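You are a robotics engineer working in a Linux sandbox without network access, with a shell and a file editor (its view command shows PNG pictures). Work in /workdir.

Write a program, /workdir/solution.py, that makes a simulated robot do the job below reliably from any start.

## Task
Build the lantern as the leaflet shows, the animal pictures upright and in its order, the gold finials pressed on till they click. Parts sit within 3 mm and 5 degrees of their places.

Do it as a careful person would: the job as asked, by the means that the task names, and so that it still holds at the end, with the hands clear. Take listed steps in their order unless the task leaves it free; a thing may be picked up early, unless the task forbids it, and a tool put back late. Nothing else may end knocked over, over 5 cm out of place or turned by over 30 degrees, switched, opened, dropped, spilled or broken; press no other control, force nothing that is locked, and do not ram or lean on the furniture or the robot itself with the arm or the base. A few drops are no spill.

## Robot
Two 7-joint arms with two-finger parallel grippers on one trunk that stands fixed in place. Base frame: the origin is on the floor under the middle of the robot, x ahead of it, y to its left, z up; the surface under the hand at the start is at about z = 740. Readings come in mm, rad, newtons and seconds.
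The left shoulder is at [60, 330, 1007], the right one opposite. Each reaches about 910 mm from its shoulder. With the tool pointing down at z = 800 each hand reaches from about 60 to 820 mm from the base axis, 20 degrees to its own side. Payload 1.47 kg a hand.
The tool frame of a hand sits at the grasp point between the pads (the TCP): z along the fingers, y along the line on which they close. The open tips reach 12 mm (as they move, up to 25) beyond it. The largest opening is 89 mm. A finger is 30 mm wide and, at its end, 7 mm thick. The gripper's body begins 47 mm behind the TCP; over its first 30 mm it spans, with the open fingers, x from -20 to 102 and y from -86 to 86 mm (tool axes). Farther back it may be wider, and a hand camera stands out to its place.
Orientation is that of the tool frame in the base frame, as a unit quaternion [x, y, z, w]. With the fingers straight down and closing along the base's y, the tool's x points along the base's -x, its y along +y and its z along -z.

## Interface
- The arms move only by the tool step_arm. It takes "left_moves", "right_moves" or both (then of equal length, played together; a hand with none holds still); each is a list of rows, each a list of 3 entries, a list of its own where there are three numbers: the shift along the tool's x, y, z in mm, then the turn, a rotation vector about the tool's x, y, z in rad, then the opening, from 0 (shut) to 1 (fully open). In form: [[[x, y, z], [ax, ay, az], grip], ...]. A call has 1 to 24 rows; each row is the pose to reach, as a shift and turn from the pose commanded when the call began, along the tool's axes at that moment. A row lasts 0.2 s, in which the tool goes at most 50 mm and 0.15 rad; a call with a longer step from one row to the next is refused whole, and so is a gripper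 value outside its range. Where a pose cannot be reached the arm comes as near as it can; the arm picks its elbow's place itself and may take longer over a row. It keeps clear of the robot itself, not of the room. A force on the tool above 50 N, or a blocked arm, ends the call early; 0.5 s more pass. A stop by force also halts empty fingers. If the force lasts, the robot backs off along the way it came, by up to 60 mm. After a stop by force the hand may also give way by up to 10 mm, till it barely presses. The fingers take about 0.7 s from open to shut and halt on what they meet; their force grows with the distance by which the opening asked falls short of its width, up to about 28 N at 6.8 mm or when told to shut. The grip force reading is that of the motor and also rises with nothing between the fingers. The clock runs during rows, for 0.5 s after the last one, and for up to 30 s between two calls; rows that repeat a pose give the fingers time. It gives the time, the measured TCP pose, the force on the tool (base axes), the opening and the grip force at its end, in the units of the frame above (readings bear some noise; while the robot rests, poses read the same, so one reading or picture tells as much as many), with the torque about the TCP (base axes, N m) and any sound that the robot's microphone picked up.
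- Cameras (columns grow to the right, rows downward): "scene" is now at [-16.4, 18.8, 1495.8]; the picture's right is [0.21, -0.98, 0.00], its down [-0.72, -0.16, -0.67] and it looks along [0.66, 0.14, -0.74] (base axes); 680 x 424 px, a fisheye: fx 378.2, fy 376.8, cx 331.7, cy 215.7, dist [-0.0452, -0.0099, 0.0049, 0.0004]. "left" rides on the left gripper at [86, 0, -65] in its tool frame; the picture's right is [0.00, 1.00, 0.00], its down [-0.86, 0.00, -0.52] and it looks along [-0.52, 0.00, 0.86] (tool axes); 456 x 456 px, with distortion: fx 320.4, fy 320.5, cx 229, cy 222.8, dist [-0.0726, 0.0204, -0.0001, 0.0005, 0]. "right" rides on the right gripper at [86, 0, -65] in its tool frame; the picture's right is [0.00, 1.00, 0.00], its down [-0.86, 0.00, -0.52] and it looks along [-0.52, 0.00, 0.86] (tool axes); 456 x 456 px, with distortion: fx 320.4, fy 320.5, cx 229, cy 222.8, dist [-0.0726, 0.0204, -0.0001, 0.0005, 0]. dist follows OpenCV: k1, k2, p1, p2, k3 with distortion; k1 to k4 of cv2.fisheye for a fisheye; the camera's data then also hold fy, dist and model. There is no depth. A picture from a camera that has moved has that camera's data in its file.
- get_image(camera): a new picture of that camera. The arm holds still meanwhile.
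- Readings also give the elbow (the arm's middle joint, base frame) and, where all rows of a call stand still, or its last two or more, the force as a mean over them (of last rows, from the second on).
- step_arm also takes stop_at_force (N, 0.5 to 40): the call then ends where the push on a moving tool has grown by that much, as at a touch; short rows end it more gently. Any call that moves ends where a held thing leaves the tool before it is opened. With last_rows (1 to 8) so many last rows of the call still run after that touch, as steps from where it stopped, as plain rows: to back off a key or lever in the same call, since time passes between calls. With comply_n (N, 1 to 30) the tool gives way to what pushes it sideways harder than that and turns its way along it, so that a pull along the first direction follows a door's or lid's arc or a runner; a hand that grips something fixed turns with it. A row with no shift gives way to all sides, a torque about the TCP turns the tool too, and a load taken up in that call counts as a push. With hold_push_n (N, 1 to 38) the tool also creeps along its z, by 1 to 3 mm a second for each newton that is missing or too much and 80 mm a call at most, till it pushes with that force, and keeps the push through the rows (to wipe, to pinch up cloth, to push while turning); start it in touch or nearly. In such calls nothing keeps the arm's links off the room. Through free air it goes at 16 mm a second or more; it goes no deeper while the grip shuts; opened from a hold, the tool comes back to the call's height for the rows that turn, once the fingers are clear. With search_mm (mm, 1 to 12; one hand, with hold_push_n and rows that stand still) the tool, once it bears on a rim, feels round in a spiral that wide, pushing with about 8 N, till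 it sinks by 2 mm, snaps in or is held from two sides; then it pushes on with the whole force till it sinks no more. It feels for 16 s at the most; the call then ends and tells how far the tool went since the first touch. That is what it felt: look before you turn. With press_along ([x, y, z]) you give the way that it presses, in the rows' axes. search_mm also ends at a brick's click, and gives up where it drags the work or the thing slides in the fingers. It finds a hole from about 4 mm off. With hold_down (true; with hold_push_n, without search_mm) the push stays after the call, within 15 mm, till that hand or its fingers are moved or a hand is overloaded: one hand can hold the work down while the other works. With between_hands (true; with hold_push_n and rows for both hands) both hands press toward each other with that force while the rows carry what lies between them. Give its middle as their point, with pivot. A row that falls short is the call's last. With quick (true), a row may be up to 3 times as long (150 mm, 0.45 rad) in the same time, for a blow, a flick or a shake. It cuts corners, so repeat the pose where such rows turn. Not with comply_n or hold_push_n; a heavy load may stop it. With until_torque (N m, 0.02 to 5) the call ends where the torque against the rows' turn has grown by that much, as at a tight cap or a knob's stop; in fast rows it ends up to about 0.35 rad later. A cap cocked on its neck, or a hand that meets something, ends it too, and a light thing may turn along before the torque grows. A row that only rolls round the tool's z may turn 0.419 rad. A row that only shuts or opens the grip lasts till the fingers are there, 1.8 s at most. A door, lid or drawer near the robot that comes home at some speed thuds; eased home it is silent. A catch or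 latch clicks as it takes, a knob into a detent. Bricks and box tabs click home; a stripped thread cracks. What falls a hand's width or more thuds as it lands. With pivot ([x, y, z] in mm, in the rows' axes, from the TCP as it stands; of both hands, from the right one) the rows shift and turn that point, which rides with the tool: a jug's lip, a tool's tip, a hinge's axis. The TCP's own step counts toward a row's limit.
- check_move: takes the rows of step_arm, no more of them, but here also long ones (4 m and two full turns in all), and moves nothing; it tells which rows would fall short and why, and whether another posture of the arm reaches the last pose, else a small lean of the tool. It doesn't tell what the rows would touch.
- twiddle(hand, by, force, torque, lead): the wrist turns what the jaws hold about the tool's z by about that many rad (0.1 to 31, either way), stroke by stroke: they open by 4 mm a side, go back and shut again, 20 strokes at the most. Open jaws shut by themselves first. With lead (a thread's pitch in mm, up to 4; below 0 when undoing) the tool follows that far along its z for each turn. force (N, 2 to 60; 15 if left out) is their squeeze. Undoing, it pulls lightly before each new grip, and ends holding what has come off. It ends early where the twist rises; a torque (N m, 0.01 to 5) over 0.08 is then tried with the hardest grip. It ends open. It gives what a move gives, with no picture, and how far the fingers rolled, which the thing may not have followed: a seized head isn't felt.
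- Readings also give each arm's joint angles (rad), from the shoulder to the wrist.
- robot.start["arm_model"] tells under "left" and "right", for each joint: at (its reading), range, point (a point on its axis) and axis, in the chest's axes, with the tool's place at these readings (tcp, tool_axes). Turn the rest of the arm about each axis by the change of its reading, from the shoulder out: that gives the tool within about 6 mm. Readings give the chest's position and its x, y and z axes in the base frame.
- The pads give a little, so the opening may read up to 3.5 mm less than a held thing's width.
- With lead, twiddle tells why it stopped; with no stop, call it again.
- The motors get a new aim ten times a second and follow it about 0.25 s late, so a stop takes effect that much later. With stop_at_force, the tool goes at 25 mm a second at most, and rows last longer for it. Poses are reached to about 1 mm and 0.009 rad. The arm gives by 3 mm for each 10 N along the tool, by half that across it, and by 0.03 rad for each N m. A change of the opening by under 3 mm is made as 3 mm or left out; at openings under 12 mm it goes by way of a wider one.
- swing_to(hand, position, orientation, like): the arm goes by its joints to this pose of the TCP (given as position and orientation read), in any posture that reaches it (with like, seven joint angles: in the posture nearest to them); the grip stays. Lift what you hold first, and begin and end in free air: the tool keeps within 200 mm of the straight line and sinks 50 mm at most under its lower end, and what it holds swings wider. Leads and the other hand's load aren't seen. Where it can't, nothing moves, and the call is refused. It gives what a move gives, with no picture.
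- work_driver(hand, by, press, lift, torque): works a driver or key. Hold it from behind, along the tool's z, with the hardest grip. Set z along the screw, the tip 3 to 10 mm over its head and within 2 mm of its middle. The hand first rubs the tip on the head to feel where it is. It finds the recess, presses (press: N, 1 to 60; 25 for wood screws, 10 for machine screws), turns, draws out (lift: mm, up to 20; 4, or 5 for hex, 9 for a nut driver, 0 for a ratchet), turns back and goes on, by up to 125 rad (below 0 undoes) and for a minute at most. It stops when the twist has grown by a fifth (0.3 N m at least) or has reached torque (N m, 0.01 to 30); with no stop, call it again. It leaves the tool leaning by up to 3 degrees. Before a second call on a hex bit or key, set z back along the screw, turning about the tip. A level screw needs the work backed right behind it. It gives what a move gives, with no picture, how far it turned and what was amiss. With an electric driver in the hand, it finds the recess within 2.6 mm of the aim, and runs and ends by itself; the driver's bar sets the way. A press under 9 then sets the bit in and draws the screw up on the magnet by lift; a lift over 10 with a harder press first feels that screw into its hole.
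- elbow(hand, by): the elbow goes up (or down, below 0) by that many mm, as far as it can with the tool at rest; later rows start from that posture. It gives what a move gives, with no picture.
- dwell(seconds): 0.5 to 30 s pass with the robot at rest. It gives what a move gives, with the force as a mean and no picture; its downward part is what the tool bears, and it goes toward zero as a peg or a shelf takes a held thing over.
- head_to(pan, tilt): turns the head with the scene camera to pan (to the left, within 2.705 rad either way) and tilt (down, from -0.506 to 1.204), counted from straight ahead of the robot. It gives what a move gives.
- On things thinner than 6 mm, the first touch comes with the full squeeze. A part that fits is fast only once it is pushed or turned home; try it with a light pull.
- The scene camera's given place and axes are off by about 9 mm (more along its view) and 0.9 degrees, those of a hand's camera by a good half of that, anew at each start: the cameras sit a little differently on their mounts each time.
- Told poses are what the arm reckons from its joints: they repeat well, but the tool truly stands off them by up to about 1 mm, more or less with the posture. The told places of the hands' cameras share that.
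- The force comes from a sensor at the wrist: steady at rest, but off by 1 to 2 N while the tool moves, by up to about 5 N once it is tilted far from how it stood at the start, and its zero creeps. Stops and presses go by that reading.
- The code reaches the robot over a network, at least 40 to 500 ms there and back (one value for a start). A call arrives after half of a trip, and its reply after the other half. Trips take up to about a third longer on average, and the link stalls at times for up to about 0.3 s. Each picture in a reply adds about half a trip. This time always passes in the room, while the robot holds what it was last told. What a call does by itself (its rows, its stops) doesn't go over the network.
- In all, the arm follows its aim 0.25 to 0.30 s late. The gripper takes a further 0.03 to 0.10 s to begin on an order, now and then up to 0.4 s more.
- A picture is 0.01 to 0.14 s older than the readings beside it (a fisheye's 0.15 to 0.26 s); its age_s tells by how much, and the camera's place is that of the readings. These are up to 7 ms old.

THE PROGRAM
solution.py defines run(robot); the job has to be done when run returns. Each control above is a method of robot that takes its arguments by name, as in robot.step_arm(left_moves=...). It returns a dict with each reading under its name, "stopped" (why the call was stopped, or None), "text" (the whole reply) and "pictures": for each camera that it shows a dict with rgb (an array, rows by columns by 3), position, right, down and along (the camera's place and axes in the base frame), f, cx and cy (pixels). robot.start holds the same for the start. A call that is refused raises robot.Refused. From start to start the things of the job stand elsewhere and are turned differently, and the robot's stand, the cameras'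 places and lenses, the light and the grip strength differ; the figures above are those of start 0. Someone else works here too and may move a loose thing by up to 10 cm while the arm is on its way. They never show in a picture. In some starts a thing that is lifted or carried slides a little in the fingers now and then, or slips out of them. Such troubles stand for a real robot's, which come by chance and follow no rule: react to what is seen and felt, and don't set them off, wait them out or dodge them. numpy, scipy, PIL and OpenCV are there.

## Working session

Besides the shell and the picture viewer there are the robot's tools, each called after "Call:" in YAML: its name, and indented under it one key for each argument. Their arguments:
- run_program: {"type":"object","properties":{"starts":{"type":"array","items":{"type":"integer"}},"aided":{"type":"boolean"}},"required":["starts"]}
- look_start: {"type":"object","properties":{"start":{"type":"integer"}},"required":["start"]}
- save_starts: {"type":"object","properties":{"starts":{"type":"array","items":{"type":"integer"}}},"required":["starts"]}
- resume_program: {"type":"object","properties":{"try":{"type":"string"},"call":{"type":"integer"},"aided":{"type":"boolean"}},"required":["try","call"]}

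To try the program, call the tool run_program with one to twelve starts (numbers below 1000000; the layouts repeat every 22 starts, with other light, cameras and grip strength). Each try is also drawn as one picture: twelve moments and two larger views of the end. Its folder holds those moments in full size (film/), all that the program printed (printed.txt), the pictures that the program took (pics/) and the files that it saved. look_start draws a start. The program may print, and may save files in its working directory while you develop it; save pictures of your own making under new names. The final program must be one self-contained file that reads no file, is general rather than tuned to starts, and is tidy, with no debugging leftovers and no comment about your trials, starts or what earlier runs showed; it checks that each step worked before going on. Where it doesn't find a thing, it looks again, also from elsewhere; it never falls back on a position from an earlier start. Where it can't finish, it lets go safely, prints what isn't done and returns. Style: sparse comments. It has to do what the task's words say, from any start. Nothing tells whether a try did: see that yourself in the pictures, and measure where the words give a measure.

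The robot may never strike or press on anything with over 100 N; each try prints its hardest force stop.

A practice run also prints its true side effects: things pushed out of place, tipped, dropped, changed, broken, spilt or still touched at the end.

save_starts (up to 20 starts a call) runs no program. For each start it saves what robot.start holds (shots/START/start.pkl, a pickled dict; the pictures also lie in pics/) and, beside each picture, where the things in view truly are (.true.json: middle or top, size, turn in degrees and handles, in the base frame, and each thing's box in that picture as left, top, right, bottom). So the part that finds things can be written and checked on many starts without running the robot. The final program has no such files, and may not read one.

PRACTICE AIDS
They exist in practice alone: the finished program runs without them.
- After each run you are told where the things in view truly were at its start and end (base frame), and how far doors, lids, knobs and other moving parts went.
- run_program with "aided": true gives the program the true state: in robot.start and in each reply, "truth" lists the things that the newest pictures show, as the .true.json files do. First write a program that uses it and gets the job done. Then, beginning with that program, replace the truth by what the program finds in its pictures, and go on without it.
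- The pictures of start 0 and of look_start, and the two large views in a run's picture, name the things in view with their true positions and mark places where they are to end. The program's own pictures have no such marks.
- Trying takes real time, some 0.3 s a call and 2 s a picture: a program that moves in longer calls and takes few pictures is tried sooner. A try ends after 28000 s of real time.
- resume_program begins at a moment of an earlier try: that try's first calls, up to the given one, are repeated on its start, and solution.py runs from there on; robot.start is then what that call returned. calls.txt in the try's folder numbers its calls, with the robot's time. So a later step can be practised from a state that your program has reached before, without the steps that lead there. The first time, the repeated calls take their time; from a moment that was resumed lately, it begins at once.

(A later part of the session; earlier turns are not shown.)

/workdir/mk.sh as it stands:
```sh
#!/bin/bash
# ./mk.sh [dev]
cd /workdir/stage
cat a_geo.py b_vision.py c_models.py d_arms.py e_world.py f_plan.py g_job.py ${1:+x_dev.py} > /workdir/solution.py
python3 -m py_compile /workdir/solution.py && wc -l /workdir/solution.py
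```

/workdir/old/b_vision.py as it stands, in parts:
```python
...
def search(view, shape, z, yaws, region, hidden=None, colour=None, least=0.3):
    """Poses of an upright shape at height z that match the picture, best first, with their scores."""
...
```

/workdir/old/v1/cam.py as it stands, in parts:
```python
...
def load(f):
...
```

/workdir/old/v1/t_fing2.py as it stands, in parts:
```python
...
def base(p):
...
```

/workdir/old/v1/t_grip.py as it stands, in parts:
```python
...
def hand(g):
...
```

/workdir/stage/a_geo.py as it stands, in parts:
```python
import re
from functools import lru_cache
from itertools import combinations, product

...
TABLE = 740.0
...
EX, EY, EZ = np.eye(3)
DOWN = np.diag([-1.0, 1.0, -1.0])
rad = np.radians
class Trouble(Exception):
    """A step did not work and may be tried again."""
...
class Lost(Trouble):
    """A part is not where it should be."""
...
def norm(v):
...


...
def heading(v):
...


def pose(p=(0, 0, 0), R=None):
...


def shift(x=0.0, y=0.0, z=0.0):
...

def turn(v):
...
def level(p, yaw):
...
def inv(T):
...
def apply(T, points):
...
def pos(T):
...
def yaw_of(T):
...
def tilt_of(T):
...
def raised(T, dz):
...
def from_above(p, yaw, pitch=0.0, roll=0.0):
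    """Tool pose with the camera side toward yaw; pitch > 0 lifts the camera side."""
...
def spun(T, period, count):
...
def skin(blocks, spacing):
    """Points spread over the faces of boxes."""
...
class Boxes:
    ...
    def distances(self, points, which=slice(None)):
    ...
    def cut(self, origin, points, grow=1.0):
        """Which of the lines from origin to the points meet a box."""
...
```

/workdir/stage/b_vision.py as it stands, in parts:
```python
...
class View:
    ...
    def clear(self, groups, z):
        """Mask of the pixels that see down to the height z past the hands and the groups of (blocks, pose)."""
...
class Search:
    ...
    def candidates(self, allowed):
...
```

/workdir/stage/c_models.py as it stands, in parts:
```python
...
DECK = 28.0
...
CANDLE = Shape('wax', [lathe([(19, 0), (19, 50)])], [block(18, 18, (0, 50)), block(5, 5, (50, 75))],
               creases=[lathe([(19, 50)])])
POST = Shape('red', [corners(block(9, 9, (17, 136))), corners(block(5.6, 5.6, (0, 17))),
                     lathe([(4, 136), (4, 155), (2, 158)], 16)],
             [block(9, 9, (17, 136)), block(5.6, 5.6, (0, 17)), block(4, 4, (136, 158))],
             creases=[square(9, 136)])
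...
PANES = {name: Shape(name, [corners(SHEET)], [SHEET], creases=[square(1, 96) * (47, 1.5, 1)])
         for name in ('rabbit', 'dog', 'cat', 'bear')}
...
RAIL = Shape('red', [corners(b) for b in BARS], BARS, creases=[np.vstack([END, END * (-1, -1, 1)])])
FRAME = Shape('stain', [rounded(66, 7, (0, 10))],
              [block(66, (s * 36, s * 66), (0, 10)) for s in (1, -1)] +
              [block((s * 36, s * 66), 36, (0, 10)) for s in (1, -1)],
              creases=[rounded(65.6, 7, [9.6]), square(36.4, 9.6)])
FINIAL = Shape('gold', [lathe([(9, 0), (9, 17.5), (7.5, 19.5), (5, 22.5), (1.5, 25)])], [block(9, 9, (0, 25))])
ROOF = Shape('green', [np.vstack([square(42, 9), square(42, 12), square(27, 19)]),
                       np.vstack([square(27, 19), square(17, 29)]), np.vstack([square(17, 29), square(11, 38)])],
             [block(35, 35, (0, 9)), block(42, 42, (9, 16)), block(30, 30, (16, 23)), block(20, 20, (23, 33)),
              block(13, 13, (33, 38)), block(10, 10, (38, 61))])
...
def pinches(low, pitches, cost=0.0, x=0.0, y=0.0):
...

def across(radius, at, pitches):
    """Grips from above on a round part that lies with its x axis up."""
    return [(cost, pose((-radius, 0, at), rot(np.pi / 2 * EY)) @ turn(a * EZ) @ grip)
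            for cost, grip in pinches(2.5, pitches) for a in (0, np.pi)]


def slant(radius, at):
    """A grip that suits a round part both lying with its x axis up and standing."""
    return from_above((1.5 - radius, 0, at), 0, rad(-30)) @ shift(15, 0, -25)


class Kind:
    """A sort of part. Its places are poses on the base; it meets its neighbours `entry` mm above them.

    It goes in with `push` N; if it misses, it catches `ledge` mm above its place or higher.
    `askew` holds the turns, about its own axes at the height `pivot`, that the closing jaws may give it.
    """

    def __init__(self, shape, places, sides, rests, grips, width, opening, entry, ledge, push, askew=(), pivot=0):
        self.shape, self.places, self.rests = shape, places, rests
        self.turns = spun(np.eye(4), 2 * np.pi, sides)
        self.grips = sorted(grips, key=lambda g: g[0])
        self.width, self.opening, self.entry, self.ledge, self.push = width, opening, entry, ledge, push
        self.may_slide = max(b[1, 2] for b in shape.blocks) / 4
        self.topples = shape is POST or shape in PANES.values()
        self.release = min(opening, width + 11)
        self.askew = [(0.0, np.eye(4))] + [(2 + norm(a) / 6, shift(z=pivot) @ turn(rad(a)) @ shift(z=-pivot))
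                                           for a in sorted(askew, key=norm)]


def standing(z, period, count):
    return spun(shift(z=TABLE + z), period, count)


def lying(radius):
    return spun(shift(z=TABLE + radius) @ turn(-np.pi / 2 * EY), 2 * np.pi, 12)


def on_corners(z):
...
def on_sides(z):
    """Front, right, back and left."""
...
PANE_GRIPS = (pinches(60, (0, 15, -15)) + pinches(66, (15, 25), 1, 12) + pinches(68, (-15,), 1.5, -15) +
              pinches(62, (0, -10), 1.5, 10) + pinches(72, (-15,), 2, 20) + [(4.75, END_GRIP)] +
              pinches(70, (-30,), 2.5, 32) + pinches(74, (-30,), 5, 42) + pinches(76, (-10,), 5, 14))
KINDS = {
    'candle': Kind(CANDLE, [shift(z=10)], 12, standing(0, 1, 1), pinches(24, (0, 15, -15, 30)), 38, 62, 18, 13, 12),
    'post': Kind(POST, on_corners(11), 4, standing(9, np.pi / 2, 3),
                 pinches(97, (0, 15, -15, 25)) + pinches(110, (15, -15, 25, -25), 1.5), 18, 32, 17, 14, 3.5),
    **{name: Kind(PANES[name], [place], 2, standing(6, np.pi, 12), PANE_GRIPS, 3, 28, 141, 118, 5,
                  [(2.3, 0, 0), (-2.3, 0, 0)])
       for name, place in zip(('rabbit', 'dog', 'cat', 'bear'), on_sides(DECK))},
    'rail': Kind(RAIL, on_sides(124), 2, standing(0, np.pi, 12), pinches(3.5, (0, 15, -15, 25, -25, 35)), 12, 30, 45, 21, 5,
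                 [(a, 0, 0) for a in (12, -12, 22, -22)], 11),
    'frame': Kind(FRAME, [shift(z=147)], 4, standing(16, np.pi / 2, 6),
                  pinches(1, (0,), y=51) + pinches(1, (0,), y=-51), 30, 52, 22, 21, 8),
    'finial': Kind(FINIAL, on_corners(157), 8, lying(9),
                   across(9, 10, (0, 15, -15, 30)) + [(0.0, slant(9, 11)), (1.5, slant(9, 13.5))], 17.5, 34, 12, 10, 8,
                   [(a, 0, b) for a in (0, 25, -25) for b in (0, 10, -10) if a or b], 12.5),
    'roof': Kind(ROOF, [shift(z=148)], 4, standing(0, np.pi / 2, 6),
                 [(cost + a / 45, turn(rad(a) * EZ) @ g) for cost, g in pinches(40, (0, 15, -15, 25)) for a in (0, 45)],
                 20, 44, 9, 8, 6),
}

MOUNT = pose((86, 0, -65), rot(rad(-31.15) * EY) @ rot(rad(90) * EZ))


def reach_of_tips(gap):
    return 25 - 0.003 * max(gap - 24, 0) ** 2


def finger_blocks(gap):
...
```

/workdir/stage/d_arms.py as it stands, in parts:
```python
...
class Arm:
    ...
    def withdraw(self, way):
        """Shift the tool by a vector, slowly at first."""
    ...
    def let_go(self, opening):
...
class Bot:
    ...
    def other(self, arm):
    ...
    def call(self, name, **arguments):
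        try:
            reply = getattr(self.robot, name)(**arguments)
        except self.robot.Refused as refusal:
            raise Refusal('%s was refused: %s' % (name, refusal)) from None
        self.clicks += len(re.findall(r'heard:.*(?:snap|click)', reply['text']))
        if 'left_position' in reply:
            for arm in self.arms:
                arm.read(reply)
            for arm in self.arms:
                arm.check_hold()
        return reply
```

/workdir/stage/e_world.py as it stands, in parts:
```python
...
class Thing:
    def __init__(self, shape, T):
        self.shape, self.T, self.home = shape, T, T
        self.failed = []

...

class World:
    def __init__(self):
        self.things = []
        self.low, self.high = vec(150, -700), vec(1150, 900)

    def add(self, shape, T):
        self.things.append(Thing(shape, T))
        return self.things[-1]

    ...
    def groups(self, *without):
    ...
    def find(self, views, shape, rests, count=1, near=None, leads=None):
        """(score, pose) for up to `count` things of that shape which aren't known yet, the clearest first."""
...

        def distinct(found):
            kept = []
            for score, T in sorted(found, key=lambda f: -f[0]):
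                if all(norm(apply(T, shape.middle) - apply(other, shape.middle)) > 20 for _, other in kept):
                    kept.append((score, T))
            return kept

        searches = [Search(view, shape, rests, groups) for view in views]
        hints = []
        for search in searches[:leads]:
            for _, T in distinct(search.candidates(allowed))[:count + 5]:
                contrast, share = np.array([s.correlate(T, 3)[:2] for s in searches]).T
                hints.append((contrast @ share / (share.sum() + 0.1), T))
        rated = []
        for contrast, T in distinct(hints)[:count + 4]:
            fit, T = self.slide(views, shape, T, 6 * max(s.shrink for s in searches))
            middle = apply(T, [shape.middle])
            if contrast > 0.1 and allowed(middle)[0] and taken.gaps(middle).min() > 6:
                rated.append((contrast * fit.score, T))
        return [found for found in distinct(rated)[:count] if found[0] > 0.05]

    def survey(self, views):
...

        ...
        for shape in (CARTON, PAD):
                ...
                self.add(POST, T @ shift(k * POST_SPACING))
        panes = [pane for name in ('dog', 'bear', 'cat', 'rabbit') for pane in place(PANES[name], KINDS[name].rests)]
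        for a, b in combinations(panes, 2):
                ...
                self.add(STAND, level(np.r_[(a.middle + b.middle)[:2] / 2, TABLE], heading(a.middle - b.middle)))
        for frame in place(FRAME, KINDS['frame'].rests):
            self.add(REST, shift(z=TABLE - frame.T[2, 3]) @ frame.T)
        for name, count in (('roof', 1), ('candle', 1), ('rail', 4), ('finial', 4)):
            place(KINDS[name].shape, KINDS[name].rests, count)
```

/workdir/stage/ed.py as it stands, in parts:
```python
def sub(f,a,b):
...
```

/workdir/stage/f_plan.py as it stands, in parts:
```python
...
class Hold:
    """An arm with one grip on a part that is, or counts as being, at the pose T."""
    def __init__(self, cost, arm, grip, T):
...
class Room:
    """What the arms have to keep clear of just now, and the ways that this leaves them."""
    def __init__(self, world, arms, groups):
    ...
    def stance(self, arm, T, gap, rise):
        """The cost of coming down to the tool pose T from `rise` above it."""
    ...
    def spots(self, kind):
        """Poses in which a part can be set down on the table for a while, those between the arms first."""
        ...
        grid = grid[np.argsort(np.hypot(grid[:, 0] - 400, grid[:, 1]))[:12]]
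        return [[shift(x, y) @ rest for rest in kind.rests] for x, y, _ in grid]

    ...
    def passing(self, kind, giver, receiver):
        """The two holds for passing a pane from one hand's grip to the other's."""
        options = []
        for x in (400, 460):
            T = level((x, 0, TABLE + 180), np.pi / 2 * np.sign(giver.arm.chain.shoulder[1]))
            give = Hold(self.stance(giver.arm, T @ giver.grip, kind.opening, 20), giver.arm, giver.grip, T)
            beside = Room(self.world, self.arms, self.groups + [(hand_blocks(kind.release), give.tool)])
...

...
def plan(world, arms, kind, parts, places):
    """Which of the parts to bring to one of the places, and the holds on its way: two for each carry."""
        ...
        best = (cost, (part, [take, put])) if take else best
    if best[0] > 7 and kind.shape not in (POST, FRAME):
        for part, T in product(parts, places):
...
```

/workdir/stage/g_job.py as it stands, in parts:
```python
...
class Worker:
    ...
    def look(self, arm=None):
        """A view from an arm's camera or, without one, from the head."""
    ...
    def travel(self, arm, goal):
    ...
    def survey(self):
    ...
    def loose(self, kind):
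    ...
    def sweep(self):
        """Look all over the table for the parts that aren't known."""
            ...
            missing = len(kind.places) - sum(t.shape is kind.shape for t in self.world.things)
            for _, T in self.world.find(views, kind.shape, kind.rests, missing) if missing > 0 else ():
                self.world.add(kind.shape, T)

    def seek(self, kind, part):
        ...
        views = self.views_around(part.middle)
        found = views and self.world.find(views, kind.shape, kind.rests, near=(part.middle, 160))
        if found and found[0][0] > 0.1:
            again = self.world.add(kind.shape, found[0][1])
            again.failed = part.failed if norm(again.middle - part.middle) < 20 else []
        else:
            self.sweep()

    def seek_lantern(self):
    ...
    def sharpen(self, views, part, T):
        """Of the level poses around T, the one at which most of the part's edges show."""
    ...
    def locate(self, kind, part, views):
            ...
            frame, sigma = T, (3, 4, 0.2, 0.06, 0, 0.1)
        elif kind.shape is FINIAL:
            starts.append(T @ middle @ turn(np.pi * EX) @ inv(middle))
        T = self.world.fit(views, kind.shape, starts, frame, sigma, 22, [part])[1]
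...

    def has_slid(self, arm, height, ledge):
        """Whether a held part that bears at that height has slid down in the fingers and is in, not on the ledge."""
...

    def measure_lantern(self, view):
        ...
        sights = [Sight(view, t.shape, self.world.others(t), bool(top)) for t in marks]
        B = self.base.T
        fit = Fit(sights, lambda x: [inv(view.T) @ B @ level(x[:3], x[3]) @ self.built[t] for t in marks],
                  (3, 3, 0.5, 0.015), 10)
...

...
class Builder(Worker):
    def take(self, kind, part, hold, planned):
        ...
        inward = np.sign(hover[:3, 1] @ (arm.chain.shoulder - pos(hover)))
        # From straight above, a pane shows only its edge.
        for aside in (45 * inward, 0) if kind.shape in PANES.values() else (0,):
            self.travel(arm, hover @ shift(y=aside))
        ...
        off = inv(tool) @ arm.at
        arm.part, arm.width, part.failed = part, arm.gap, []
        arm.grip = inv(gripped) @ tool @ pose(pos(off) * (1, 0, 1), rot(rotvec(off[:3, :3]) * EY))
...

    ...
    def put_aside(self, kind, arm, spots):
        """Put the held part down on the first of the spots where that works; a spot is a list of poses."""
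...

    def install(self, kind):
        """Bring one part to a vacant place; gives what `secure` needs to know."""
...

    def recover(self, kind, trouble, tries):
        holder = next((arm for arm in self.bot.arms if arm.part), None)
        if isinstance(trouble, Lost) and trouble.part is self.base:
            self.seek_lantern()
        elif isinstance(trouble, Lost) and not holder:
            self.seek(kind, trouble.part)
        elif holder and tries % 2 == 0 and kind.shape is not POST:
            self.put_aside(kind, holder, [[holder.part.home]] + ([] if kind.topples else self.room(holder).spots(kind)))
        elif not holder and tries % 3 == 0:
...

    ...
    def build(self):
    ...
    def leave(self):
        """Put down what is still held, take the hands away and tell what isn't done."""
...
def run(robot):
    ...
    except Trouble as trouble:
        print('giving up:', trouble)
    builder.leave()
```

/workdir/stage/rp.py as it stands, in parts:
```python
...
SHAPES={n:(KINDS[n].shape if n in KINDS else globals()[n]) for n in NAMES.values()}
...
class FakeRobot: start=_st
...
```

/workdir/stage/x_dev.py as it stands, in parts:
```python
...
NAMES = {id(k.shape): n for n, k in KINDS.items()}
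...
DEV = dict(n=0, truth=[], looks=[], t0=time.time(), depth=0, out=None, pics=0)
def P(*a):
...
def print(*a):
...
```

```bash
cd /workdir/stage && cat > /tmp/e2.py <<'EOF'
from ed import *
f='c_models.py'
cut(f,'def across(','def slant(','''def across(rest, at, pitches):
    """Grips from above at a point of a part that lies as `rest` has it, closing across its length."""
    under = inv(rest) @ pose(np.r_[apply(rest, at)[:2], TABLE])
    return [(cost, under @ turn(a * EZ) @ grip) for cost, grip in pinches(2.5, pitches) for a in (0, np.pi)]


''')
sub(f,'''    It goes in with `push` N; if it misses''','''    `rests` holds families of poses in which it may be found; it is set down in those of the first.
    It goes in with `push` N; if it misses''')
sub(f,'''                                           for a in sorted(askew, key=norm)]

''','''                                           for a in sorted(askew, key=norm)]

    def toppled(self, grips, width):
        """The same part as it is taken when it lies on its side."""
        kind = copy(self)
        kind.grips, kind.width, kind.opening = grips, width, max(self.opening, width + 18)
        kind.askew = self.askew[:1]
        return kind

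''')
sub(f,'''def lying(radius):
    return spun(shift(z=TABLE + radius) @ turn(-np.pi / 2 * EY), 2 * np.pi, 12)
''','''def lying(radius, count=12):
    return spun(shift(z=TABLE + radius) @ turn(-np.pi / 2 * EY), 2 * np.pi, count)


def on_flank(half):
    return spun(shift(z=TABLE + half) @ turn(np.pi / 2 * EX), np.pi, 12)
''')
cut(f,"KINDS = {","MOUNT =","""KINDS = {
    'candle': Kind(CANDLE, [shift(z=10)], 12, [standing(0, 1, 1), lying(19)], pinches(24, (0, 15, -15, 30)),
                   38, 62, 18, 13, 12),
    'post': Kind(POST, on_corners(11), 4, [standing(0, np.pi / 2, 3), standing(9, np.pi / 2, 3), lying(9, 36)],
                 pinches(97, (0, 15, -15, 25)) + pinches(110, (15, -15, 25, -25), 1.5), 18, 32, 17, 14, 3.5),
    **{name: Kind(PANES[name], [place], 2, [standing(0, np.pi, 12), standing(6, np.pi, 12)], PANE_GRIPS,
                  3, 28, 141, 118, 5, [(2.3, 0, 0), (-2.3, 0, 0)])
       for name, place in zip(('rabbit', 'dog', 'cat', 'bear'), on_sides(DECK))},
    'rail': Kind(RAIL, on_sides(124), 2, [standing(0, np.pi, 12), on_flank(6)], pinches(3.5, (0, 15, -15, 25, -25, 35)),
                 12, 30, 45, 21, 5, [(a, 0, 0) for a in (12, -12, 22, -22)], 11),
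    'frame': Kind(FRAME, [shift(z=147)], 4, [standing(0, np.pi / 2, 6), standing(16, np.pi / 2, 6)],
                  pinches(1, (0,), y=51) + pinches(1, (0,), y=-51), 30, 52, 22, 21, 8),
    'finial': Kind(FINIAL, on_corners(157), 8, [lying(9), standing(0, 1, 1)],
                   across(lying(9)[0], 10 * EZ, (0, 15, -15, 30)) + [(0.0, slant(9, 11)), (1.5, slant(9, 13.5))],
                   17.5, 34, 12, 10, 8, [(a, 0, b) for a in (0, 25, -25) for b in (0, 10, -10) if a or b], 12.5),
    'roof': Kind(ROOF, [shift(z=148)], 4, [standing(0, np.pi / 2, 6)],
                 [(cost + a / 45, turn(rad(a) * EZ) @ g) for cost, g in pinches(40, (0, 15, -15, 25)) for a in (0, 45)],
                 20, 44, 9, 8, 6),
}
TOPPLED = {
    CANDLE: KINDS['candle'].toppled(across(lying(19)[0], 3 * EZ, (0, 15, -15)), 38),
    POST: KINDS['post'].toppled([g for z in (62, 40) for g in across(lying(9)[0], z * EZ, (0, 15, -15))], 18),
    RAIL: KINDS['rail'].toppled([g for x in (36, -36) for g in across(on_flank(6)[0], (x, 0, 11), (15, -15, 30, -30))], 22),
}

""")
sub('a_geo.py','import re\n','import re\nfrom copy import copy\n')

f='e_world.py'
sub(f,"""    def __init__(self, shape, T):
        self.shape, self.T, self.home = shape, T, T
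""","""    def __init__(self, shape, T, strayed):
        self.shape, self.T, self.home, self.strayed = shape, T, T, strayed
""")
sub(f,"""    def add(self, shape, T):
        self.things.append(Thing(shape, T))""","""    def add(self, shape, T, strayed=False):
        self.things.append(Thing(shape, T, strayed))""")
cut(f,"        def distinct(found):","        searches = [","")
sub(f,"distinct(search.candidates(allowed))","distinct(shape, search.candidates(allowed))")
sub(f,"distinct(hints)","distinct(shape, hints)")
sub(f,"""        return [found for found in distinct(rated)[:count] if found[0] > 0.05]
""","""        return [found for found in distinct(shape, rated)[:count] if found[0] > 0.05]

    def find_strays(self, views, kind, count, near=None):
        \"\"\"Add up to `count` parts, however they have come to rest.\"\"\"
        found = [f for rests in kind.rests for f in self.find(views, kind.shape, rests, count, near)]
        return [self.add(kind.shape, T, True) for score, T in distinct(kind.shape, found)[:count] if not near or score > 0.1]
""")
sub(f,"class World:",'''def distinct(shape, found):
    """Of the (score, pose) pairs, the best at each place."""
    kept = []
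    for score, T in sorted(found, key=lambda f: -f[0]):
        if all(norm(apply(T, shape.middle) - apply(other, shape.middle)) > 20 for _, other in kept):
            kept.append((score, T))
    return kept


class World:''')
sub(f,"place(PANES[name], KINDS[name].rests)","place(PANES[name], standing(6, np.pi, 12))")
sub(f,"place(FRAME, KINDS['frame'].rests)","place(FRAME, standing(16, np.pi / 2, 6))")
sub(f,"place(KINDS[name].shape, KINDS[name].rests, count)","place(KINDS[name].shape, KINDS[name].rests[0], count)")

f='f_plan.py'
sub(f,"for rest in kind.rests] for x, y, _ in grid]","for rest in kind.rests[0]] for x, y, _ in grid]")
sub(f,'''passing a pane from one hand's grip to the other's."""
        options = []
        for x in (400, 460):
            T = level((x, 0, TABLE + 180), np.pi / 2 * np.sign(giver.arm.chain.shoulder[1]))
''','''passing a part from one hand's grip to the other's."""
        yaw = np.pi / 2 * np.sign(giver.arm.chain.shoulder[1]) - heading(apply(giver.grip, -200 * EZ))
        options = []
        for x in (400, 460):
            T = level((x, 0, TABLE + 180), yaw)
''')
sub(f,"""    if best[0] > 7 and kind.shape not in (POST, FRAME):""","""    if best[0] > (30 if kind.shape in (POST, FRAME) else 7):""")

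f='g_job.py'
sub(f,"""            for _, T in self.world.find(views, kind.shape, kind.rests, missing) if missing > 0 else ():
                self.world.add(kind.shape, T)
""","""            if missing > 0:
                self.world.find_strays(views, kind, missing)
""")
sub(f,"""        found = views and self.world.find(views, kind.shape, kind.rests, near=(part.middle, 160))
        if found and found[0][0] > 0.1:
            again = self.world.add(kind.shape, found[0][1])
            again.failed = part.failed if norm(again.middle - part.middle) < 20 else []
        else:
            self.sweep()
""","""        found = views and self.world.find_strays(views, kind, 1, (part.middle, 160))
        if not found:
            self.sweep()
        elif norm(found[0].middle - part.middle) < 20:
            found[0].failed = part.failed
""")
cut(f,"        elif kind.shape is FINIAL:\n            starts.append","    def has_slid","""        elif T[2, 0] > 0.7:
            starts.append(T @ middle @ turn(np.pi * EX) @ inv(middle))

        def refine(about, spread):
            rough = self.world.fit(views, kind.shape, starts, about, spread, 22, [part])[1]
            rough = self.sharpen(views, part, rough)
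            return self.world.fit(views, kind.shape, [rough], about, np.array(spread) / 3, 3, [part], True)

        fit, T = refine(frame, sigma)
        if kind.shape in PANES.values() and not held:
            T = level(pos(T), yaw_of(T))
        if part.strayed and not held:
            leaning = refine(pose(part.middle), (8, 8, 8, 0.12, 0.12, 0.15))
            fit, T = leaning if leaning[0].score > fit.score + 0.1 else (fit, T)
        if fit.score < 0.4 or fit.count < 20:
            raise Lost(part)
        return T

""")
sub(f,"""        # From straight above, a pane shows only its edge.
        for aside in (45 * inward, 0) if kind.shape in PANES.values() else (0,):""","""        # One view from above shows neither the face of a pane nor how a stray part leans.
        for aside in (45 * inward, 0) if kind.shape in PANES.values() or part.strayed else (0,):""")
sub(f,"arm.part, arm.width, part.failed = part, arm.gap, []","arm.part, arm.width, part.failed, part.strayed = part, arm.gap, [], False")
sub(f,"""    def install(self, kind):""",'''    def stand_up(self, kind, part):
        """Take a part that lies on its side, turn it upright and pass it to the other hand."""
        toppled, room = TOPPLED[kind.shape], Room(self.world, self.bot.arms, self.world.groups(part))
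        takes = ([Hold(0.0, arm, arm.grip, part.T) for arm in self.bot.arms if arm.part] or
                 room.holds(toppled, part.T, failed=part.failed))
        best = np.inf, None
        for take, (cost, grip) in product(takes, kind.grips):
            if take.cost + cost < best[0]:
                holds = [take, *room.passing(kind, take, Hold(0.0, self.bot.other(take.arm), grip, None))]
                best = min(best, (cost + sum(h.cost for h in holds), holds), key=lambda option: option[0])
        if best[1] is None:
            raise Trouble('no grip can stand it up')
        take, give, again = best[1]
        if not take.arm.part:
            self.take(toppled, part, take, part.T)
        self.travel(give.arm, give.T @ give.arm.grip)
        self.take(kind, part, again, give.T)

    def install(self, kind):''')
sub(f,"""        B = self.base.T
        part, holds = plan(""","""        holder = next((arm for arm in self.bot.arms if arm.part), None)
        for part in self.loose(kind) if kind.shape in TOPPLED else ():
            if (holder.part is part and holder.grip[2, 2] > -0.6) if holder else tilt_of(part.T) > 1:
                self.stand_up(kind, part)
                break
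        B = self.base.T
        part, holds = plan(""")
EOF
cat /tmp/t8.out; PYTHONPATH=. python3 /tmp/e2.py; cd .. && ./mk.sh dev
```

```text
0 (539,198) 128s fin l1:0>l5:2|fin l4:1>r2:4|fin l9:7>l5:2
1 (540,100) 137s fin l5:6|fin l0:0>l5:2
2 (540,200) 124s bea l5:6|fin l0:1>l5:2|fin r4:1>r2:4|fin l1:4>l5:2
1915 /workdir/solution.py
```

```bash
cd /workdir/stage && cat > exp5.py <<'EOF'


DROPS = {'candle': [(0, 60, 30)], 'post': [(25, 0, 12), (-20, 10, 12)], 'rail': [(0, 50, 30), (10, -50, 30)]}
ONLY = ('candle', 'post', 'rail')
_seat = Builder.seat
def seat(s, kind, arm, place):
    name = NAMES[id(kind.shape)]
    if DEV['drops'].get(name) and not getattr(arm.part, 'saved', False):
        pitch, roll, up = DEV['drops'][name].pop(0)
        part, room = arm.part, s.room(arm)
        grid = np.array([(x, y, TABLE + 10) for x in range(330, 560, 30) for y in range(0, 500, 30)])
        grid[:, 1] *= 1 if arm.name == 'left' else -0.6
        p = grid[np.argmax(np.minimum(room.boxes.distances(grid).min(0), 170) + DEV['rng'].uniform(0, 25, len(grid)))]
        for k in range(30):
            T = from_above(np.r_[p[:2], TABLE + 200], DEV['rng'].uniform(-3, 3), rad(pitch), rad(roll))
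            low = apply(T @ inv(arm.grip), skin(part.shape.blocks, 10))[:, 2].min()
            T = raised(T, TABLE + up - low)
            if room.stance(arm, T, kind.opening + 20, 75) < 3: break
        s.travel(arm, T); arm.let_go(kind.opening + 20); s.bot.call('dwell', seconds=1); arm.withdraw(70 * EZ)
        P('DROPPED', name, part.middle)
        raise Lost(part)
    if name == 'rail' and 'dog' not in KINDS:
        part = arm.part
        s.put_aside(kind, arm, s.room(arm).spots(kind)); P('RAIL DOWN'); s.look(arm)
        if not DEV['drops']['rail']: raise KeyError('done')
        raise Trouble('again')
    return _seat(s, kind, arm, place)
Builder.seat = seat
_su = Builder.stand_up
def su(s, kind, part):
    P('STAND UP', NAMES[id(kind.shape)], part.middle); _su(s, kind, part); part.saved = True; P('STOOD UP')
Builder.stand_up = su
ALL = dict(KINDS)
def _run(robot):
    DEV['drops'] = {k: list(v) for k, v in DROPS.items()}; DEV['rng'] = np.random.default_rng(int(abs(robot.start['left_position'][0] * 10)))
    KINDS.clear(); KINDS.update(ALL)
    s = Builder(robot); survey = s.survey
    def sv():
        survey()
        for n in ALL:
            if n not in ONLY: del KINDS[n]
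    s.survey = sv
    try: s.build()
    except Trouble as t: print('giving up', t)
    except KeyError: pass
    s.leave()
EOF
cat > ../mkx.sh <<'EOF'
#!/bin/bash
cd /workdir/stage
cat a_geo.py b_vision.py c_models.py d_arms.py e_world.py f_plan.py g_job.py x_dev.py $1 > /workdir/solution.py
python3 -m py_compile /workdir/solution.py && wc -l /workdir/solution.py
EOF
chmod +x ../mkx.sh; cat > t18.py <<'EOF'
from rp import *
import time
WORLDS=pickle.load(open(glob.glob('/workdir/**/worlds.pkl',recursive=True)[0],'rb'))
s=Builder(FakeRobot()); lo,hi,th=WORLDS[0]; s.world.low,s.world.high=lo,hi
for n,T in th: s.world.add(SHAPES[n],T)
room=Room(s.world,s.bot.arms,s.world.groups())
for name in ('candle','post','rail'):
    kind=KINDS[name]; top=TOPPLED[kind.shape]
    for arm in s.bot.arms:
        for k,(c,g) in enumerate(top.grips):
            r=[]
            for c2,g2 in kind.grips[:6]:
                a,b=room.passing(kind,Hold(0,arm,g,None),Hold(0,s.bot.other(arm),g2,None)); r.append(round(b.cost,1))
            print(name,arm.name,k,pos(g).round(),g[:3,2].round(1),g[:3,0].round(1),round(a.cost,1),r)
EOF
python3 t18.py
```

```text
candle left 0 [8. 0. 3.] [-1.  0. -0.] [ 0. -0. -1.] 0.0 [0.0, 0.0, 0.0, 0.0]
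candle left 1 [8. 0. 3.] [-1.  0. -0.] [-0.  0.  1.] 0.0 [0.0, 0.0, 0.0, np.float64(0.0)]
candle left 2 [11.  0.  7.] [-1.  -0.  -0.3] [ 0.3 -0.  -1. ] 0.0 [np.float64(1.6), 0.0, 0.0, 0.0]
candle left 3 [11. -0. -1.] [-1.   0.   0.3] [0.3 0.  1. ] 0.0 [0.0, 0.0, 0.0, 0.0]
candle left 4 [11. -0. -1.] [-1.   0.   0.3] [-0.3 -0.  -1. ] 0.0 [0.0, 0.0, 0.0, 0.0]
candle left 5 [11.  0.  7.] [-1.  -0.  -0.3] [-0.3  0.   1. ] 0.0 [np.float64(4.7), np.float64(3.3), 0.0, 0.0]
candle right 0 [8. 0. 3.] [-1.  0. -0.] [ 0. -0. -1.] 0.0 [0.0, 0.0, 0.0, 0.0]
candle right 1 [8. 0. 3.] [-1.  0. -0.] [-0.  0.  1.] 0.0 [0.0, 0.0, 0.0, np.float64(0.0)]
candle right 2 [11.  0.  7.] [-1.  -0.  -0.3] [ 0.3 -0.  -1. ] 0.0 [np.float64(1.6), 0.0, 0.0, 0.0]
candle right 3 [11. -0. -1.] [-1.   0.   0.3] [0.3 0.  1. ] 0.0 [0.0, 0.0, 0.0, 0.0]
candle right 4 [11. -0. -1.] [-1.   0.   0.3] [-0.3 -0.  -1. ] 0.0 [0.0, 0.0, 0.0, 0.0]
candle right 5 [11.  0.  7.] [-1.  -0.  -0.3] [-0.3  0.   1. ] 0.0 [np.float64(4.7), np.float64(3.3), 0.0, 0.0]
post left 0 [18.  0. 62.] [-1.  0. -0.] [ 0. -0. -1.] 0.0 [0.0, 0.0, 0.0, 0.0, 0.0, 0.0]
post left 1 [18.  0. 62.] [-1.  0. -0.] [-0.  0.  1.] 0.0 [0.0, 0.0, 0.0, 0.0, 0.0, 0.0]
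post left 2 [21.  0. 66.] [-1.  -0.  -0.3] [ 0.3 -0.  -1. ] 0.0 [0.0, 0.0, 0.0, 0.0, 0.0, 0.0]
post left 3 [21. -0. 58.] [-1.   0.   0.3] [0.3 0.  1. ] 0.0 [0.0, 0.0, 0.0, 0.0, 0.0, 0.0]
post left 4 [21. -0. 58.] [-1.   0.   0.3] [-0.3 -0.  -1. ] 0.0 [0.0, 0.0, 0.0, 0.0, 0.0, 0.0]
post left 5 [21.  0. 66.] [-1.  -0.  -0.3] [-0.3  0.   1. ] 0.0 [0.0, 0.0, 0.0, 0.0, 0.0, 0.0]
post left 6 [18.  0. 40.] [-1.  0. -0.] [ 0. -0. -1.] 0.0 [0.0, 0.0, 0.0, 0.0, 0.0, 0.0]
post left 7 [18.  0. 40.] [-1.  0. -0.] [-0.  0.  1.] 0.0 [0.0, 0.0, 0.0, 0.0, 0.0, 0.0]
post left 8 [21.  0. 44.] [-1.  -0.  -0.3] [ 0.3 -0.  -1. ] 0.0 [0.0, 0.0, 0.0, 0.0, 0.0, 0.0]
post left 9 [21. -0. 36.] [-1.   0.   0.3] [0.3 0.  1. ] 0.0 [0.0, 0.0, 0.0, 0.0, 0.0, 0.0]
post left 10 [21. -0. 36.] [-1.   0.   0.3] [-0.3 -0.  -1. ] 0.0 [0.0, 0.0, 0.0, 0.0, 0.0, 0.0]
post left 11 [21.  0. 44.] [-1.  -0.  -0.3] [-0.3  0.   1. ] 0.0 [0.0, 0.0, 0.0, 0.0, 0.0, 0.0]
post right 0 [18.  0. 62.] [-1.  0. -0.] [ 0. -0. -1.] 0.0 [0.0, 0.0, 0.0, 0.0, 0.0, 0.0]
post right 1 [18.  0. 62.] [-1.  0. -0.] [-0.  0.  1.] 0.0 [0.0, 0.0, 0.0, 0.0, 0.0, 0.0]
post right 2 [21.  0. 66.] [-1.  -0.  -0.3] [ 0.3 -0.  -1. ] 0.0 [0.0, 0.0, 0.0, 0.0, 0.0, 0.0]
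post right 3 [21. -0. 58.] [-1.   0.   0.3] [0.3 0.  1. ] 0.0 [0.0, 0.0, 0.0, 0.0, 0.0, 0.0]
post right 4 [21. -0. 58.] [-1.   0.   0.3] [-0.3 -0.  -1. ] 0.0 [0.0, 0.0, 0.0, 0.0, 0.0, 0.0]
post right 5 [21.  0. 66.] [-1.  -0.  -0.3] [-0.3  0.   1. ] 0.0 [0.0, 0.0, 0.0, 0.0, 0.0, 0.0]
post right 6 [18.  0. 40.] [-1.  0. -0.] [ 0. -0. -1.] 0.0 [0.0, 0.0, 0.0, 0.0, 0.0, 0.0]
post right 7 [18.  0. 40.] [-1.  0. -0.] [-0.  0.  1.] 0.0 [0.0, 0.0, 0.0, 0.0, 0.0, 0.0]
post right 8 [21.  0. 44.] [-1.  -0.  -0.3] [ 0.3 -0.  -1. ] 0.0 [0.0, 0.0, 0.0, 0.0, 0.0, 0.0]
post right 9 [21. -0. 36.] [-1.   0.   0.3] [0.3 0.  1. ] 0.0 [0.0, 0.0, 0.0, 0.0, 0.0, 0.0]
post right 10 [21. -0. 36.] [-1.   0.   0.3] [-0.3 -0.  -1. ] 0.0 [0.0, 0.0, 0.0, 0.0, 0.0, 0.0]
post right 11 [21.  0. 44.] [-1.  -0.  -0.3] [-0.3  0.   1. ] 0.0 [0.0, 0.0, 0.0, 0.0, 0.0, 0.0]
rail left 0 [32. 24. 11.] [ 0.3 -1.  -0. ] [1.  0.3 0. ] 0.0 [inf, np.float64(8.3), np.float64(7.7), np.float64(8.3), np.float64(4.2), np.float64(7.7)]
rail left 1 [40. 24. 11.] [-0.3 -1.  -0. ] [-1.   0.3 -0. ] 0.0 [np.float64(2.2), np.float64(1.8), np.float64(1.8), np.float64(1.8), np.float64(1.9), np.float64(1.8)]
rail left 2 [40. 24. 11.] [-0.3 -1.  -0. ] [ 1.  -0.3  0. ] 0.0 [np.float64(2.2), np.float64(1.8), np.float64(1.8), np.float64(1.8), np.float64(1.9), np.float64(1.8)]
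rail left 3 [32. 24. 11.] [ 0.3 -1.   0. ] [-1.  -0.3 -0. ] 0.0 [inf, np.float64(8.3), np.float64(7.7), np.float64(8.3), np.float64(4.2), np.float64(7.7)]
rail left 4 [28. 25. 11.] [ 0.5 -0.9  0. ] [0.9 0.5 0. ] 0.0 [inf, inf, inf, inf, inf, inf]
rail left 5 [44. 25. 11.] [-0.5 -0.9 -0. ] [-0.9  0.5 -0. ] 0.0 [np.float64(2.6), np.float64(2.0), np.float64(1.9), np.float64(5.9), np.float64(2.0), np.float64(1.9)]
rail left 6 [44. 25. 11.] [-0.5 -0.9 -0. ] [ 0.9 -0.5  0. ] 0.0 [np.float64(2.6), np.float64(2.0), np.float64(1.9), np.float64(5.9), np.float64(2.0), np.float64(1.9)]
rail left 7 [28. 25. 11.] [ 0.5 -0.9  0. ] [-0.9 -0.5 -0. ] 0.0 [inf, inf, inf, inf, inf, inf]
rail left 8 [-40.  24.  11.] [ 0.3 -1.  -0. ] [1.  0.3 0. ] 0.0 [np.float64(2.2), np.float64(1.8), np.float64(1.8), np.float64(1.8), np.float64(1.9), np.float64(1.8)]
rail left 9 [-32.  24.  11.] [-0.3 -1.  -0. ] [-1.   0.3 -0. ] 0.0 [inf, np.float64(8.3), np.float64(7.7), np.float64(8.3), np.float64(4.2), np.float64(7.7)]
rail left 10 [-32.  24.  11.] [-0.3 -1.  -0. ] [ 1.  -0.3  0. ] 0.0 [inf, np.float64(8.3), np.float64(7.7), np.float64(8.3), np.float64(4.2), np.float64(7.7)]
rail left 11 [-40.  24.  11.] [ 0.3 -1.   0. ] [-1.  -0.3 -0. ] 0.0 [np.float64(2.2), np.float64(1.8), np.float64(1.8), np.float64(1.8), np.float64(1.9), np.float64(1.8)]
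rail left 12 [-44.  25.  11.] [ 0.5 -0.9  0. ] [0.9 0.5 0. ] 0.0 [np.float64(2.6), np.float64(2.0), np.float64(1.9), np.float64(2.0), np.float64(2.0), np.float64(1.9)]
rail left 13 [-28.  25.  11.] [-0.5 -0.9 -0. ] [-0.9  0.5 -0. ] 0.0 [inf, inf, inf, inf, inf, inf]
rail left 14 [-28.  25.  11.] [-0.5 -0.9 -0. ] [ 0.9 -0.5  0. ] 0.0 [inf, inf, inf, inf, inf, inf]
rail left 15 [-44.  25.  11.] [ 0.5 -0.9  0. ] [-0.9 -0.5 -0. ] 0.0 [np.float64(2.6), np.float64(2.0), np.float64(1.9), np.float64(2.0), np.float64(2.0), np.float64(1.9)]
rail right 0 [32. 24. 11.] [ 0.3 -1.  -0. ] [1.  0.3 0. ] 0.0 [inf, np.float64(8.3), np.float64(7.7), np.float64(8.3), np.float64(4.2), np.float64(7.7)]
rail right 1 [40. 24. 11.] [-0.3 -1.  -0. ] [-1.   0.3 -0. ] 0.0 [np.float64(2.2), np.float64(1.8), np.float64(1.8), np.float64(1.8), np.float64(1.9), np.float64(1.8)]
rail right 2 [40. 24. 11.] [-0.3 -1.  -0. ] [ 1.  -0.3  0. ] 0.0 [np.float64(2.2), np.float64(1.8), np.float64(1.8), np.float64(1.8), np.float64(1.9), np.float64(1.8)]
rail right 3 [32. 24. 11.] [ 0.3 -1.   0. ] [-1.  -0.3 -0. ] 0.0 [inf, np.float64(8.3), np.float64(7.7), np.float64(8.3), np.float64(4.2), np.float64(7.7)]
rail right 4 [28. 25. 11.] [ 0.5 -0.9  0. ] [0.9 0.5 0. ] 0.0 [inf, inf, inf, inf, inf, inf]
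rail right 5 [44. 25. 11.] [-0.5 -0.9 -0. ] [-0.9  0.5 -0. ] 0.0 [np.float64(2.6), np.float64(2.0), np.float64(1.9), np.float64(2.0), np.float64(2.0), np.float64(1.9)]
rail right 6 [44. 25. 11.] [-0.5 -0.9 -0. ] [ 0.9 -0.5  0. ] 0.0 [np.float64(2.6), np.float64(2.0), np.float64(1.9), np.float64(2.0), np.float64(2.0), np.float64(1.9)]
rail right 7 [28. 25. 11.] [ 0.5 -0.9  0. ] [-0.9 -0.5 -0. ] 0.0 [inf, inf, inf, inf, inf, inf]
rail right 8 [-40.  24.  11.] [ 0.3 -1.  -0. ] [1.  0.3 0. ] 0.0 [np.float64(2.2), np.float64(1.8), np.float64(1.8), np.float64(1.8), np.float64(1.9), np.float64(1.8)]
rail right 9 [-32.  24.  11.] [-0.3 -1.  -0. ] [-1.   0.3 -0. ] 0.0 [inf, np.float64(8.3), np.float64(7.7), np.float64(8.3), np.float64(4.2), np.float64(7.7)]
rail right 10 [-32.  24.  11.] [-0.3 -1.  -0. ] [ 1.  -0.3  0. ] 0.0 [inf, np.float64(8.3), np.float64(7.7), np.float64(8.3), np.float64(4.2), np.float64(7.7)]
rail right 11 [-40.  24.  11.] [ 0.3 -1.   0. ] [-1.  -0.3 -0. ] 0.0 [np.float64(2.2), np.float64(1.8), np.float64(1.8), np.float64(1.8), np.float64(1.9), np.float64(1.8)]
rail right 12 [-44.  25.  11.] [ 0.5 -0.9  0. ] [0.9 0.5 0. ] 0.0 [np.float64(2.6), np.float64(2.0), np.float64(1.9), np.float64(5.9), np.float64(2.0), np.float64(1.9)]
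rail right 13 [-28.  25.  11.] [-0.5 -0.9 -0. ] [-0.9  0.5 -0. ] 0.0 [inf, inf, inf, inf, inf, inf]
rail right 14 [-28.  25.  11.] [-0.5 -0.9 -0. ] [ 0.9 -0.5  0. ] 0.0 [inf, inf, inf, inf, inf, inf]
rail right 15 [-44.  25.  11.] [ 0.5 -0.9  0. ] [-0.9 -0.5 -0. ] 0.0 [np.float64(2.6), np.float64(2.0), np.float64(1.9), np.float64(5.9), np.float64(2.0), np.float64(1.9)]
```

```bash
cd /workdir && cat /tmp/t8.out && grep -c stand_up stage/g_job.py && ./mkx.sh exp5.py
```

```text
0 (539,198) 128s fin l1:0>l5:2|fin l4:1>r2:4|fin l9:7>l5:2
1 (540,100) 137s fin l5:6|fin l0:0>l5:2
2 (540,200) 124s bea l5:6|fin l0:1>l5:2|fin r4:1>r2:4|fin l1:4>l5:2
3 (540,99) 133s fin r5:6|fin r0:0>l5:2|fin l3:1>r2:4|fin l8:2>l5:2
4 (539,200) 216s bea r9:2>l2:1|fin l0:0>l5:2|fin l0:0>r2:4|fin l0:0>l5:2
5 (540,49) 200s fin r5:6|fin r0:0>l5:2|fin l0:0>r5:2
6 (540,150) 111s cat r5:6|bea r5:6|fin l1:0>l5:2|fin l0:0>r2:4|fin l6:1>l5:2
7 (539,149) 103s bea r5:6|fin l1:0>l5:2|fin l1:0>r2:4|fin l4:1>l5:2|fin r4:10>l5:2
8 (540,149) 77s fin l4:1>l5:2|fin r1:4>l5:2|fin l0:6>l5:2
9 (590,149) 69s cat l9:2>r9:0>l2:1|bea r9:6>l2:1|fin r5:5|fin r0:0>l2:4|fin l9:1>l5:2
10 (540,199) 78s cat l4:5|bea r9:4>l2:1|fin r2:6|fin l0:0>l5:2|fin l6:1>l5:2
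11 (589,148) 79s cat r12:5>l11:7|bea r9:2>l2:1|fin l0:0>l2:4|fin r4:1>r2:4|fin r4:1>l5:2|fin l1:14>l5:2
12 (539,150) 86s fin l1:0>l5:2|fin r0:0>r2:4|fin r4:1>l5:2
13 (540,199) 90s bea r9:2>l2:1|fin l5:6|fin r1:0>r2:4|fin l0:0>l5:2
14 (590,149) 89s cat l9:2>r9:0>l2:1|bea r9:2>l2:1|rai l2:5|fin l0:0>l2:4|fin l0:0>r2:4
15 (590,99) 83s cat r5:6|bea r5:6|rai r2:7|fin r0:0>l2:4|fin l0:0>r2:4|fin l3:3>l5:2|fin r7:5>l5:2
16 (539,99) 74s rai r2:7|fin r5:6|fin r0:0>l5:2|fin r3:1>r2:4|fin r9:1>l5:2
17 (540,50) 57s fin r7:1>l5:2
18 (540,100) 67s fin r2:5|fin l0:0>l5:2
19 (539,50) 47s fin l1:0>l5:2|fin r0:0>r5:2
20 (540,99) 71s fin l0:0>l5:2
21 (539,150) 71s fin l5:6|fin l1:0>r2:4|fin l1:0>l5:2
2
1961 /workdir/solution.py
```

Call:
run_program:
  starts: [0,17]
  aided: true

```text
start 0: the program ran to its end; ended at 958 s after 482 calls; force stops 0; side effects: none; picture: runs/036_start0/film.png
truly, at the start (base frame, mm): electric candle middle [666.0, 199.0, 778.0], turned 113.0 degrees; grooved post middle [693.0, 441.0, 828.0], turned -85.0 degrees; grooved post middle [698.0, 391.0, 828.0], turned -85.0 degrees; grooved post middle [702.0, 341.0, 828.0], turned -85.0 degrees; grooved post middle [707.0, 292.0, 828.0], turned -85.0 degrees; rabbit pane middle [625.0, 685.0, 794.0], turned -79.0 degrees; fret rail middle [475.0, -93.0, 751.0], turned 3.0 degrees; dog pane middle [648.0, 567.0, 794.0], turned -79.0 degrees; fret rail middle [477.0, -202.0, 751.0], turned 171.0 degrees; cat pane middle [605.0, -45.0, 794.0], turned -93.0 degrees; fret rail middle [617.0, -308.0, 751.0], turned 125.0 degrees; bear pane middle [599.0, -165.0, 794.0], turned -93.0 degrees; fret rail middle [493.0, -8.0, 751.0], turned 175.0 degrees; top frame middle [483.0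, 436.0, 761.0], turned -99.0 degrees; lantern roof middle [396.0, 673.0, 770.0], turned 4.0 degrees; gold finial middle [413.0, 271.0, 749.0], turned -57.0 degrees
truly, at the end (base frame, mm): electric candle middle [540.0, 200.0, 788.0], turned -99.0 degrees; grooved post middle [488.0, 252.0, 830.0], turned -180.0 degrees; grooved post middle [592.0, 148.0, 830.0], turned 180.0 degrees; grooved post middle [592.0, 252.0, 830.0], turned 0.0 degrees; grooved post middle [488.0, 148.0, 830.0], turned -90.0 degrees; rabbit pane middle [625.0, 685.0, 794.0], turned -79.0 degrees; fret rail middle [367.0, 68.0, 751.0], turned 180.0 degrees; dog pane middle [648.0, 567.0, 794.0], turned -79.0 degrees; fret rail middle [365.0, -83.0, 751.0], turned 180.0 degrees; cat pane middle [605.0, -45.0, 794.0], turned -93.0 degrees; fret rail middle [617.0, -308.0, 751.0], turned 125.0 degrees; bear pane middle [599.0, -165.0, 794.0], turned -93.0 degrees; fret rail middle [493.0, -8.0, 751.0], turned 175.0 degrees; top frame middle [483.0, 436.0, 761.0], turned -99.0 degrees; lantern roof middle [396.0, 673.0, 770.0], turned 4.0 degrees; gold finial middle [620.0, 87.0, 749.0], turned 1.0 degrees
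candle: it went astray
candle: it went astray
post: it went astray
post: it went astray
rail: it went astray
rail: again
rail: it went astray
not built in: 4 x rail

start 17: the program ran to its end; ended at 835 s after 402 calls; force stops 0; side effects: none; picture: runs/036_start17/film.png
truly, at the start (base frame, mm): electric candle middle [315.0, -26.0, 778.0], turned -156.0 degrees; grooved post middle [693.0, 270.0, 828.0], turned -95.0 degrees; grooved post middle [688.0, 220.0, 828.0], turned -95.0 degrees; grooved post middle [684.0, 170.0, 828.0], turned -95.0 degrees; grooved post middle [679.0, 120.0, 828.0], turned -95.0 degrees; rabbit pane middle [652.0, 538.0, 794.0], turned -92.0 degrees; fret rail middle [452.0, -237.0, 751.0], turned 135.0 degrees; dog pane middle [649.0, 418.0, 794.0], turned -92.0 degrees; fret rail middle [376.0, -322.0, 751.0], turned 110.0 degrees; cat pane middle [662.0, -201.0, 794.0], turned -88.0 degrees; fret rail middle [443.0, -117.0, 751.0], turned -24.0 degrees; bear pane middle [665.0, -321.0, 794.0], turned -88.0 degrees; fret rail middle [589.0, -364.0, 751.0], turned 101.0 degrees; top frame middle [410.0, 250.0, 761.0], turned -66.0 degrees; lantern roof middle [396.0, 437.0, 770.0], turned 80.0 degrees; gold finial middle [608.0, -244.0, 749.0], turned 168.0 degrees
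truly, at the end (base frame, mm): electric candle middle [540.0, 50.0, 788.0], turned -99.0 degrees; grooved post middle [488.0, -2.0, 830.0], turned -180.0 degrees; grooved post middle [592.0, 102.0, 830.0], turned 180.0 degrees; grooved post middle [488.0, 102.0, 830.0], turned -91.0 degrees; grooved post middle [592.0, -2.0, 830.0], turned 180.0 degrees; rabbit pane middle [652.0, 538.0, 794.0], turned -92.0 degrees; fret rail middle [524.0, 406.0, 751.0], turned 39.0 degrees; dog pane middle [649.0, 418.0, 794.0], turned -92.0 degrees; fret rail middle [363.0, 23.0, 751.0], turned 0.0 degrees; cat pane middle [662.0, -201.0, 794.0], turned -88.0 degrees; fret rail middle [362.0, -77.0, 751.0], turned 180.0 degrees; bear pane middle [665.0, -321.0, 794.0], turned -88.0 degrees; fret rail middle [589.0, -364.0, 751.0], turned 101.0 degrees; top frame middle [410.0, 250.0, 761.0], turned -66.0 degrees; lantern roof middle [396.0, 437.0, 770.0], turned 80.0 degrees; gold finial middle [522.0, -237.0, 749.0], turned -28.0 degrees
candle: it went astray
post: it went astray
post: it went astray
rail: it went astray
rail: again
rail: it went astray
not built in: 4 x rail
```

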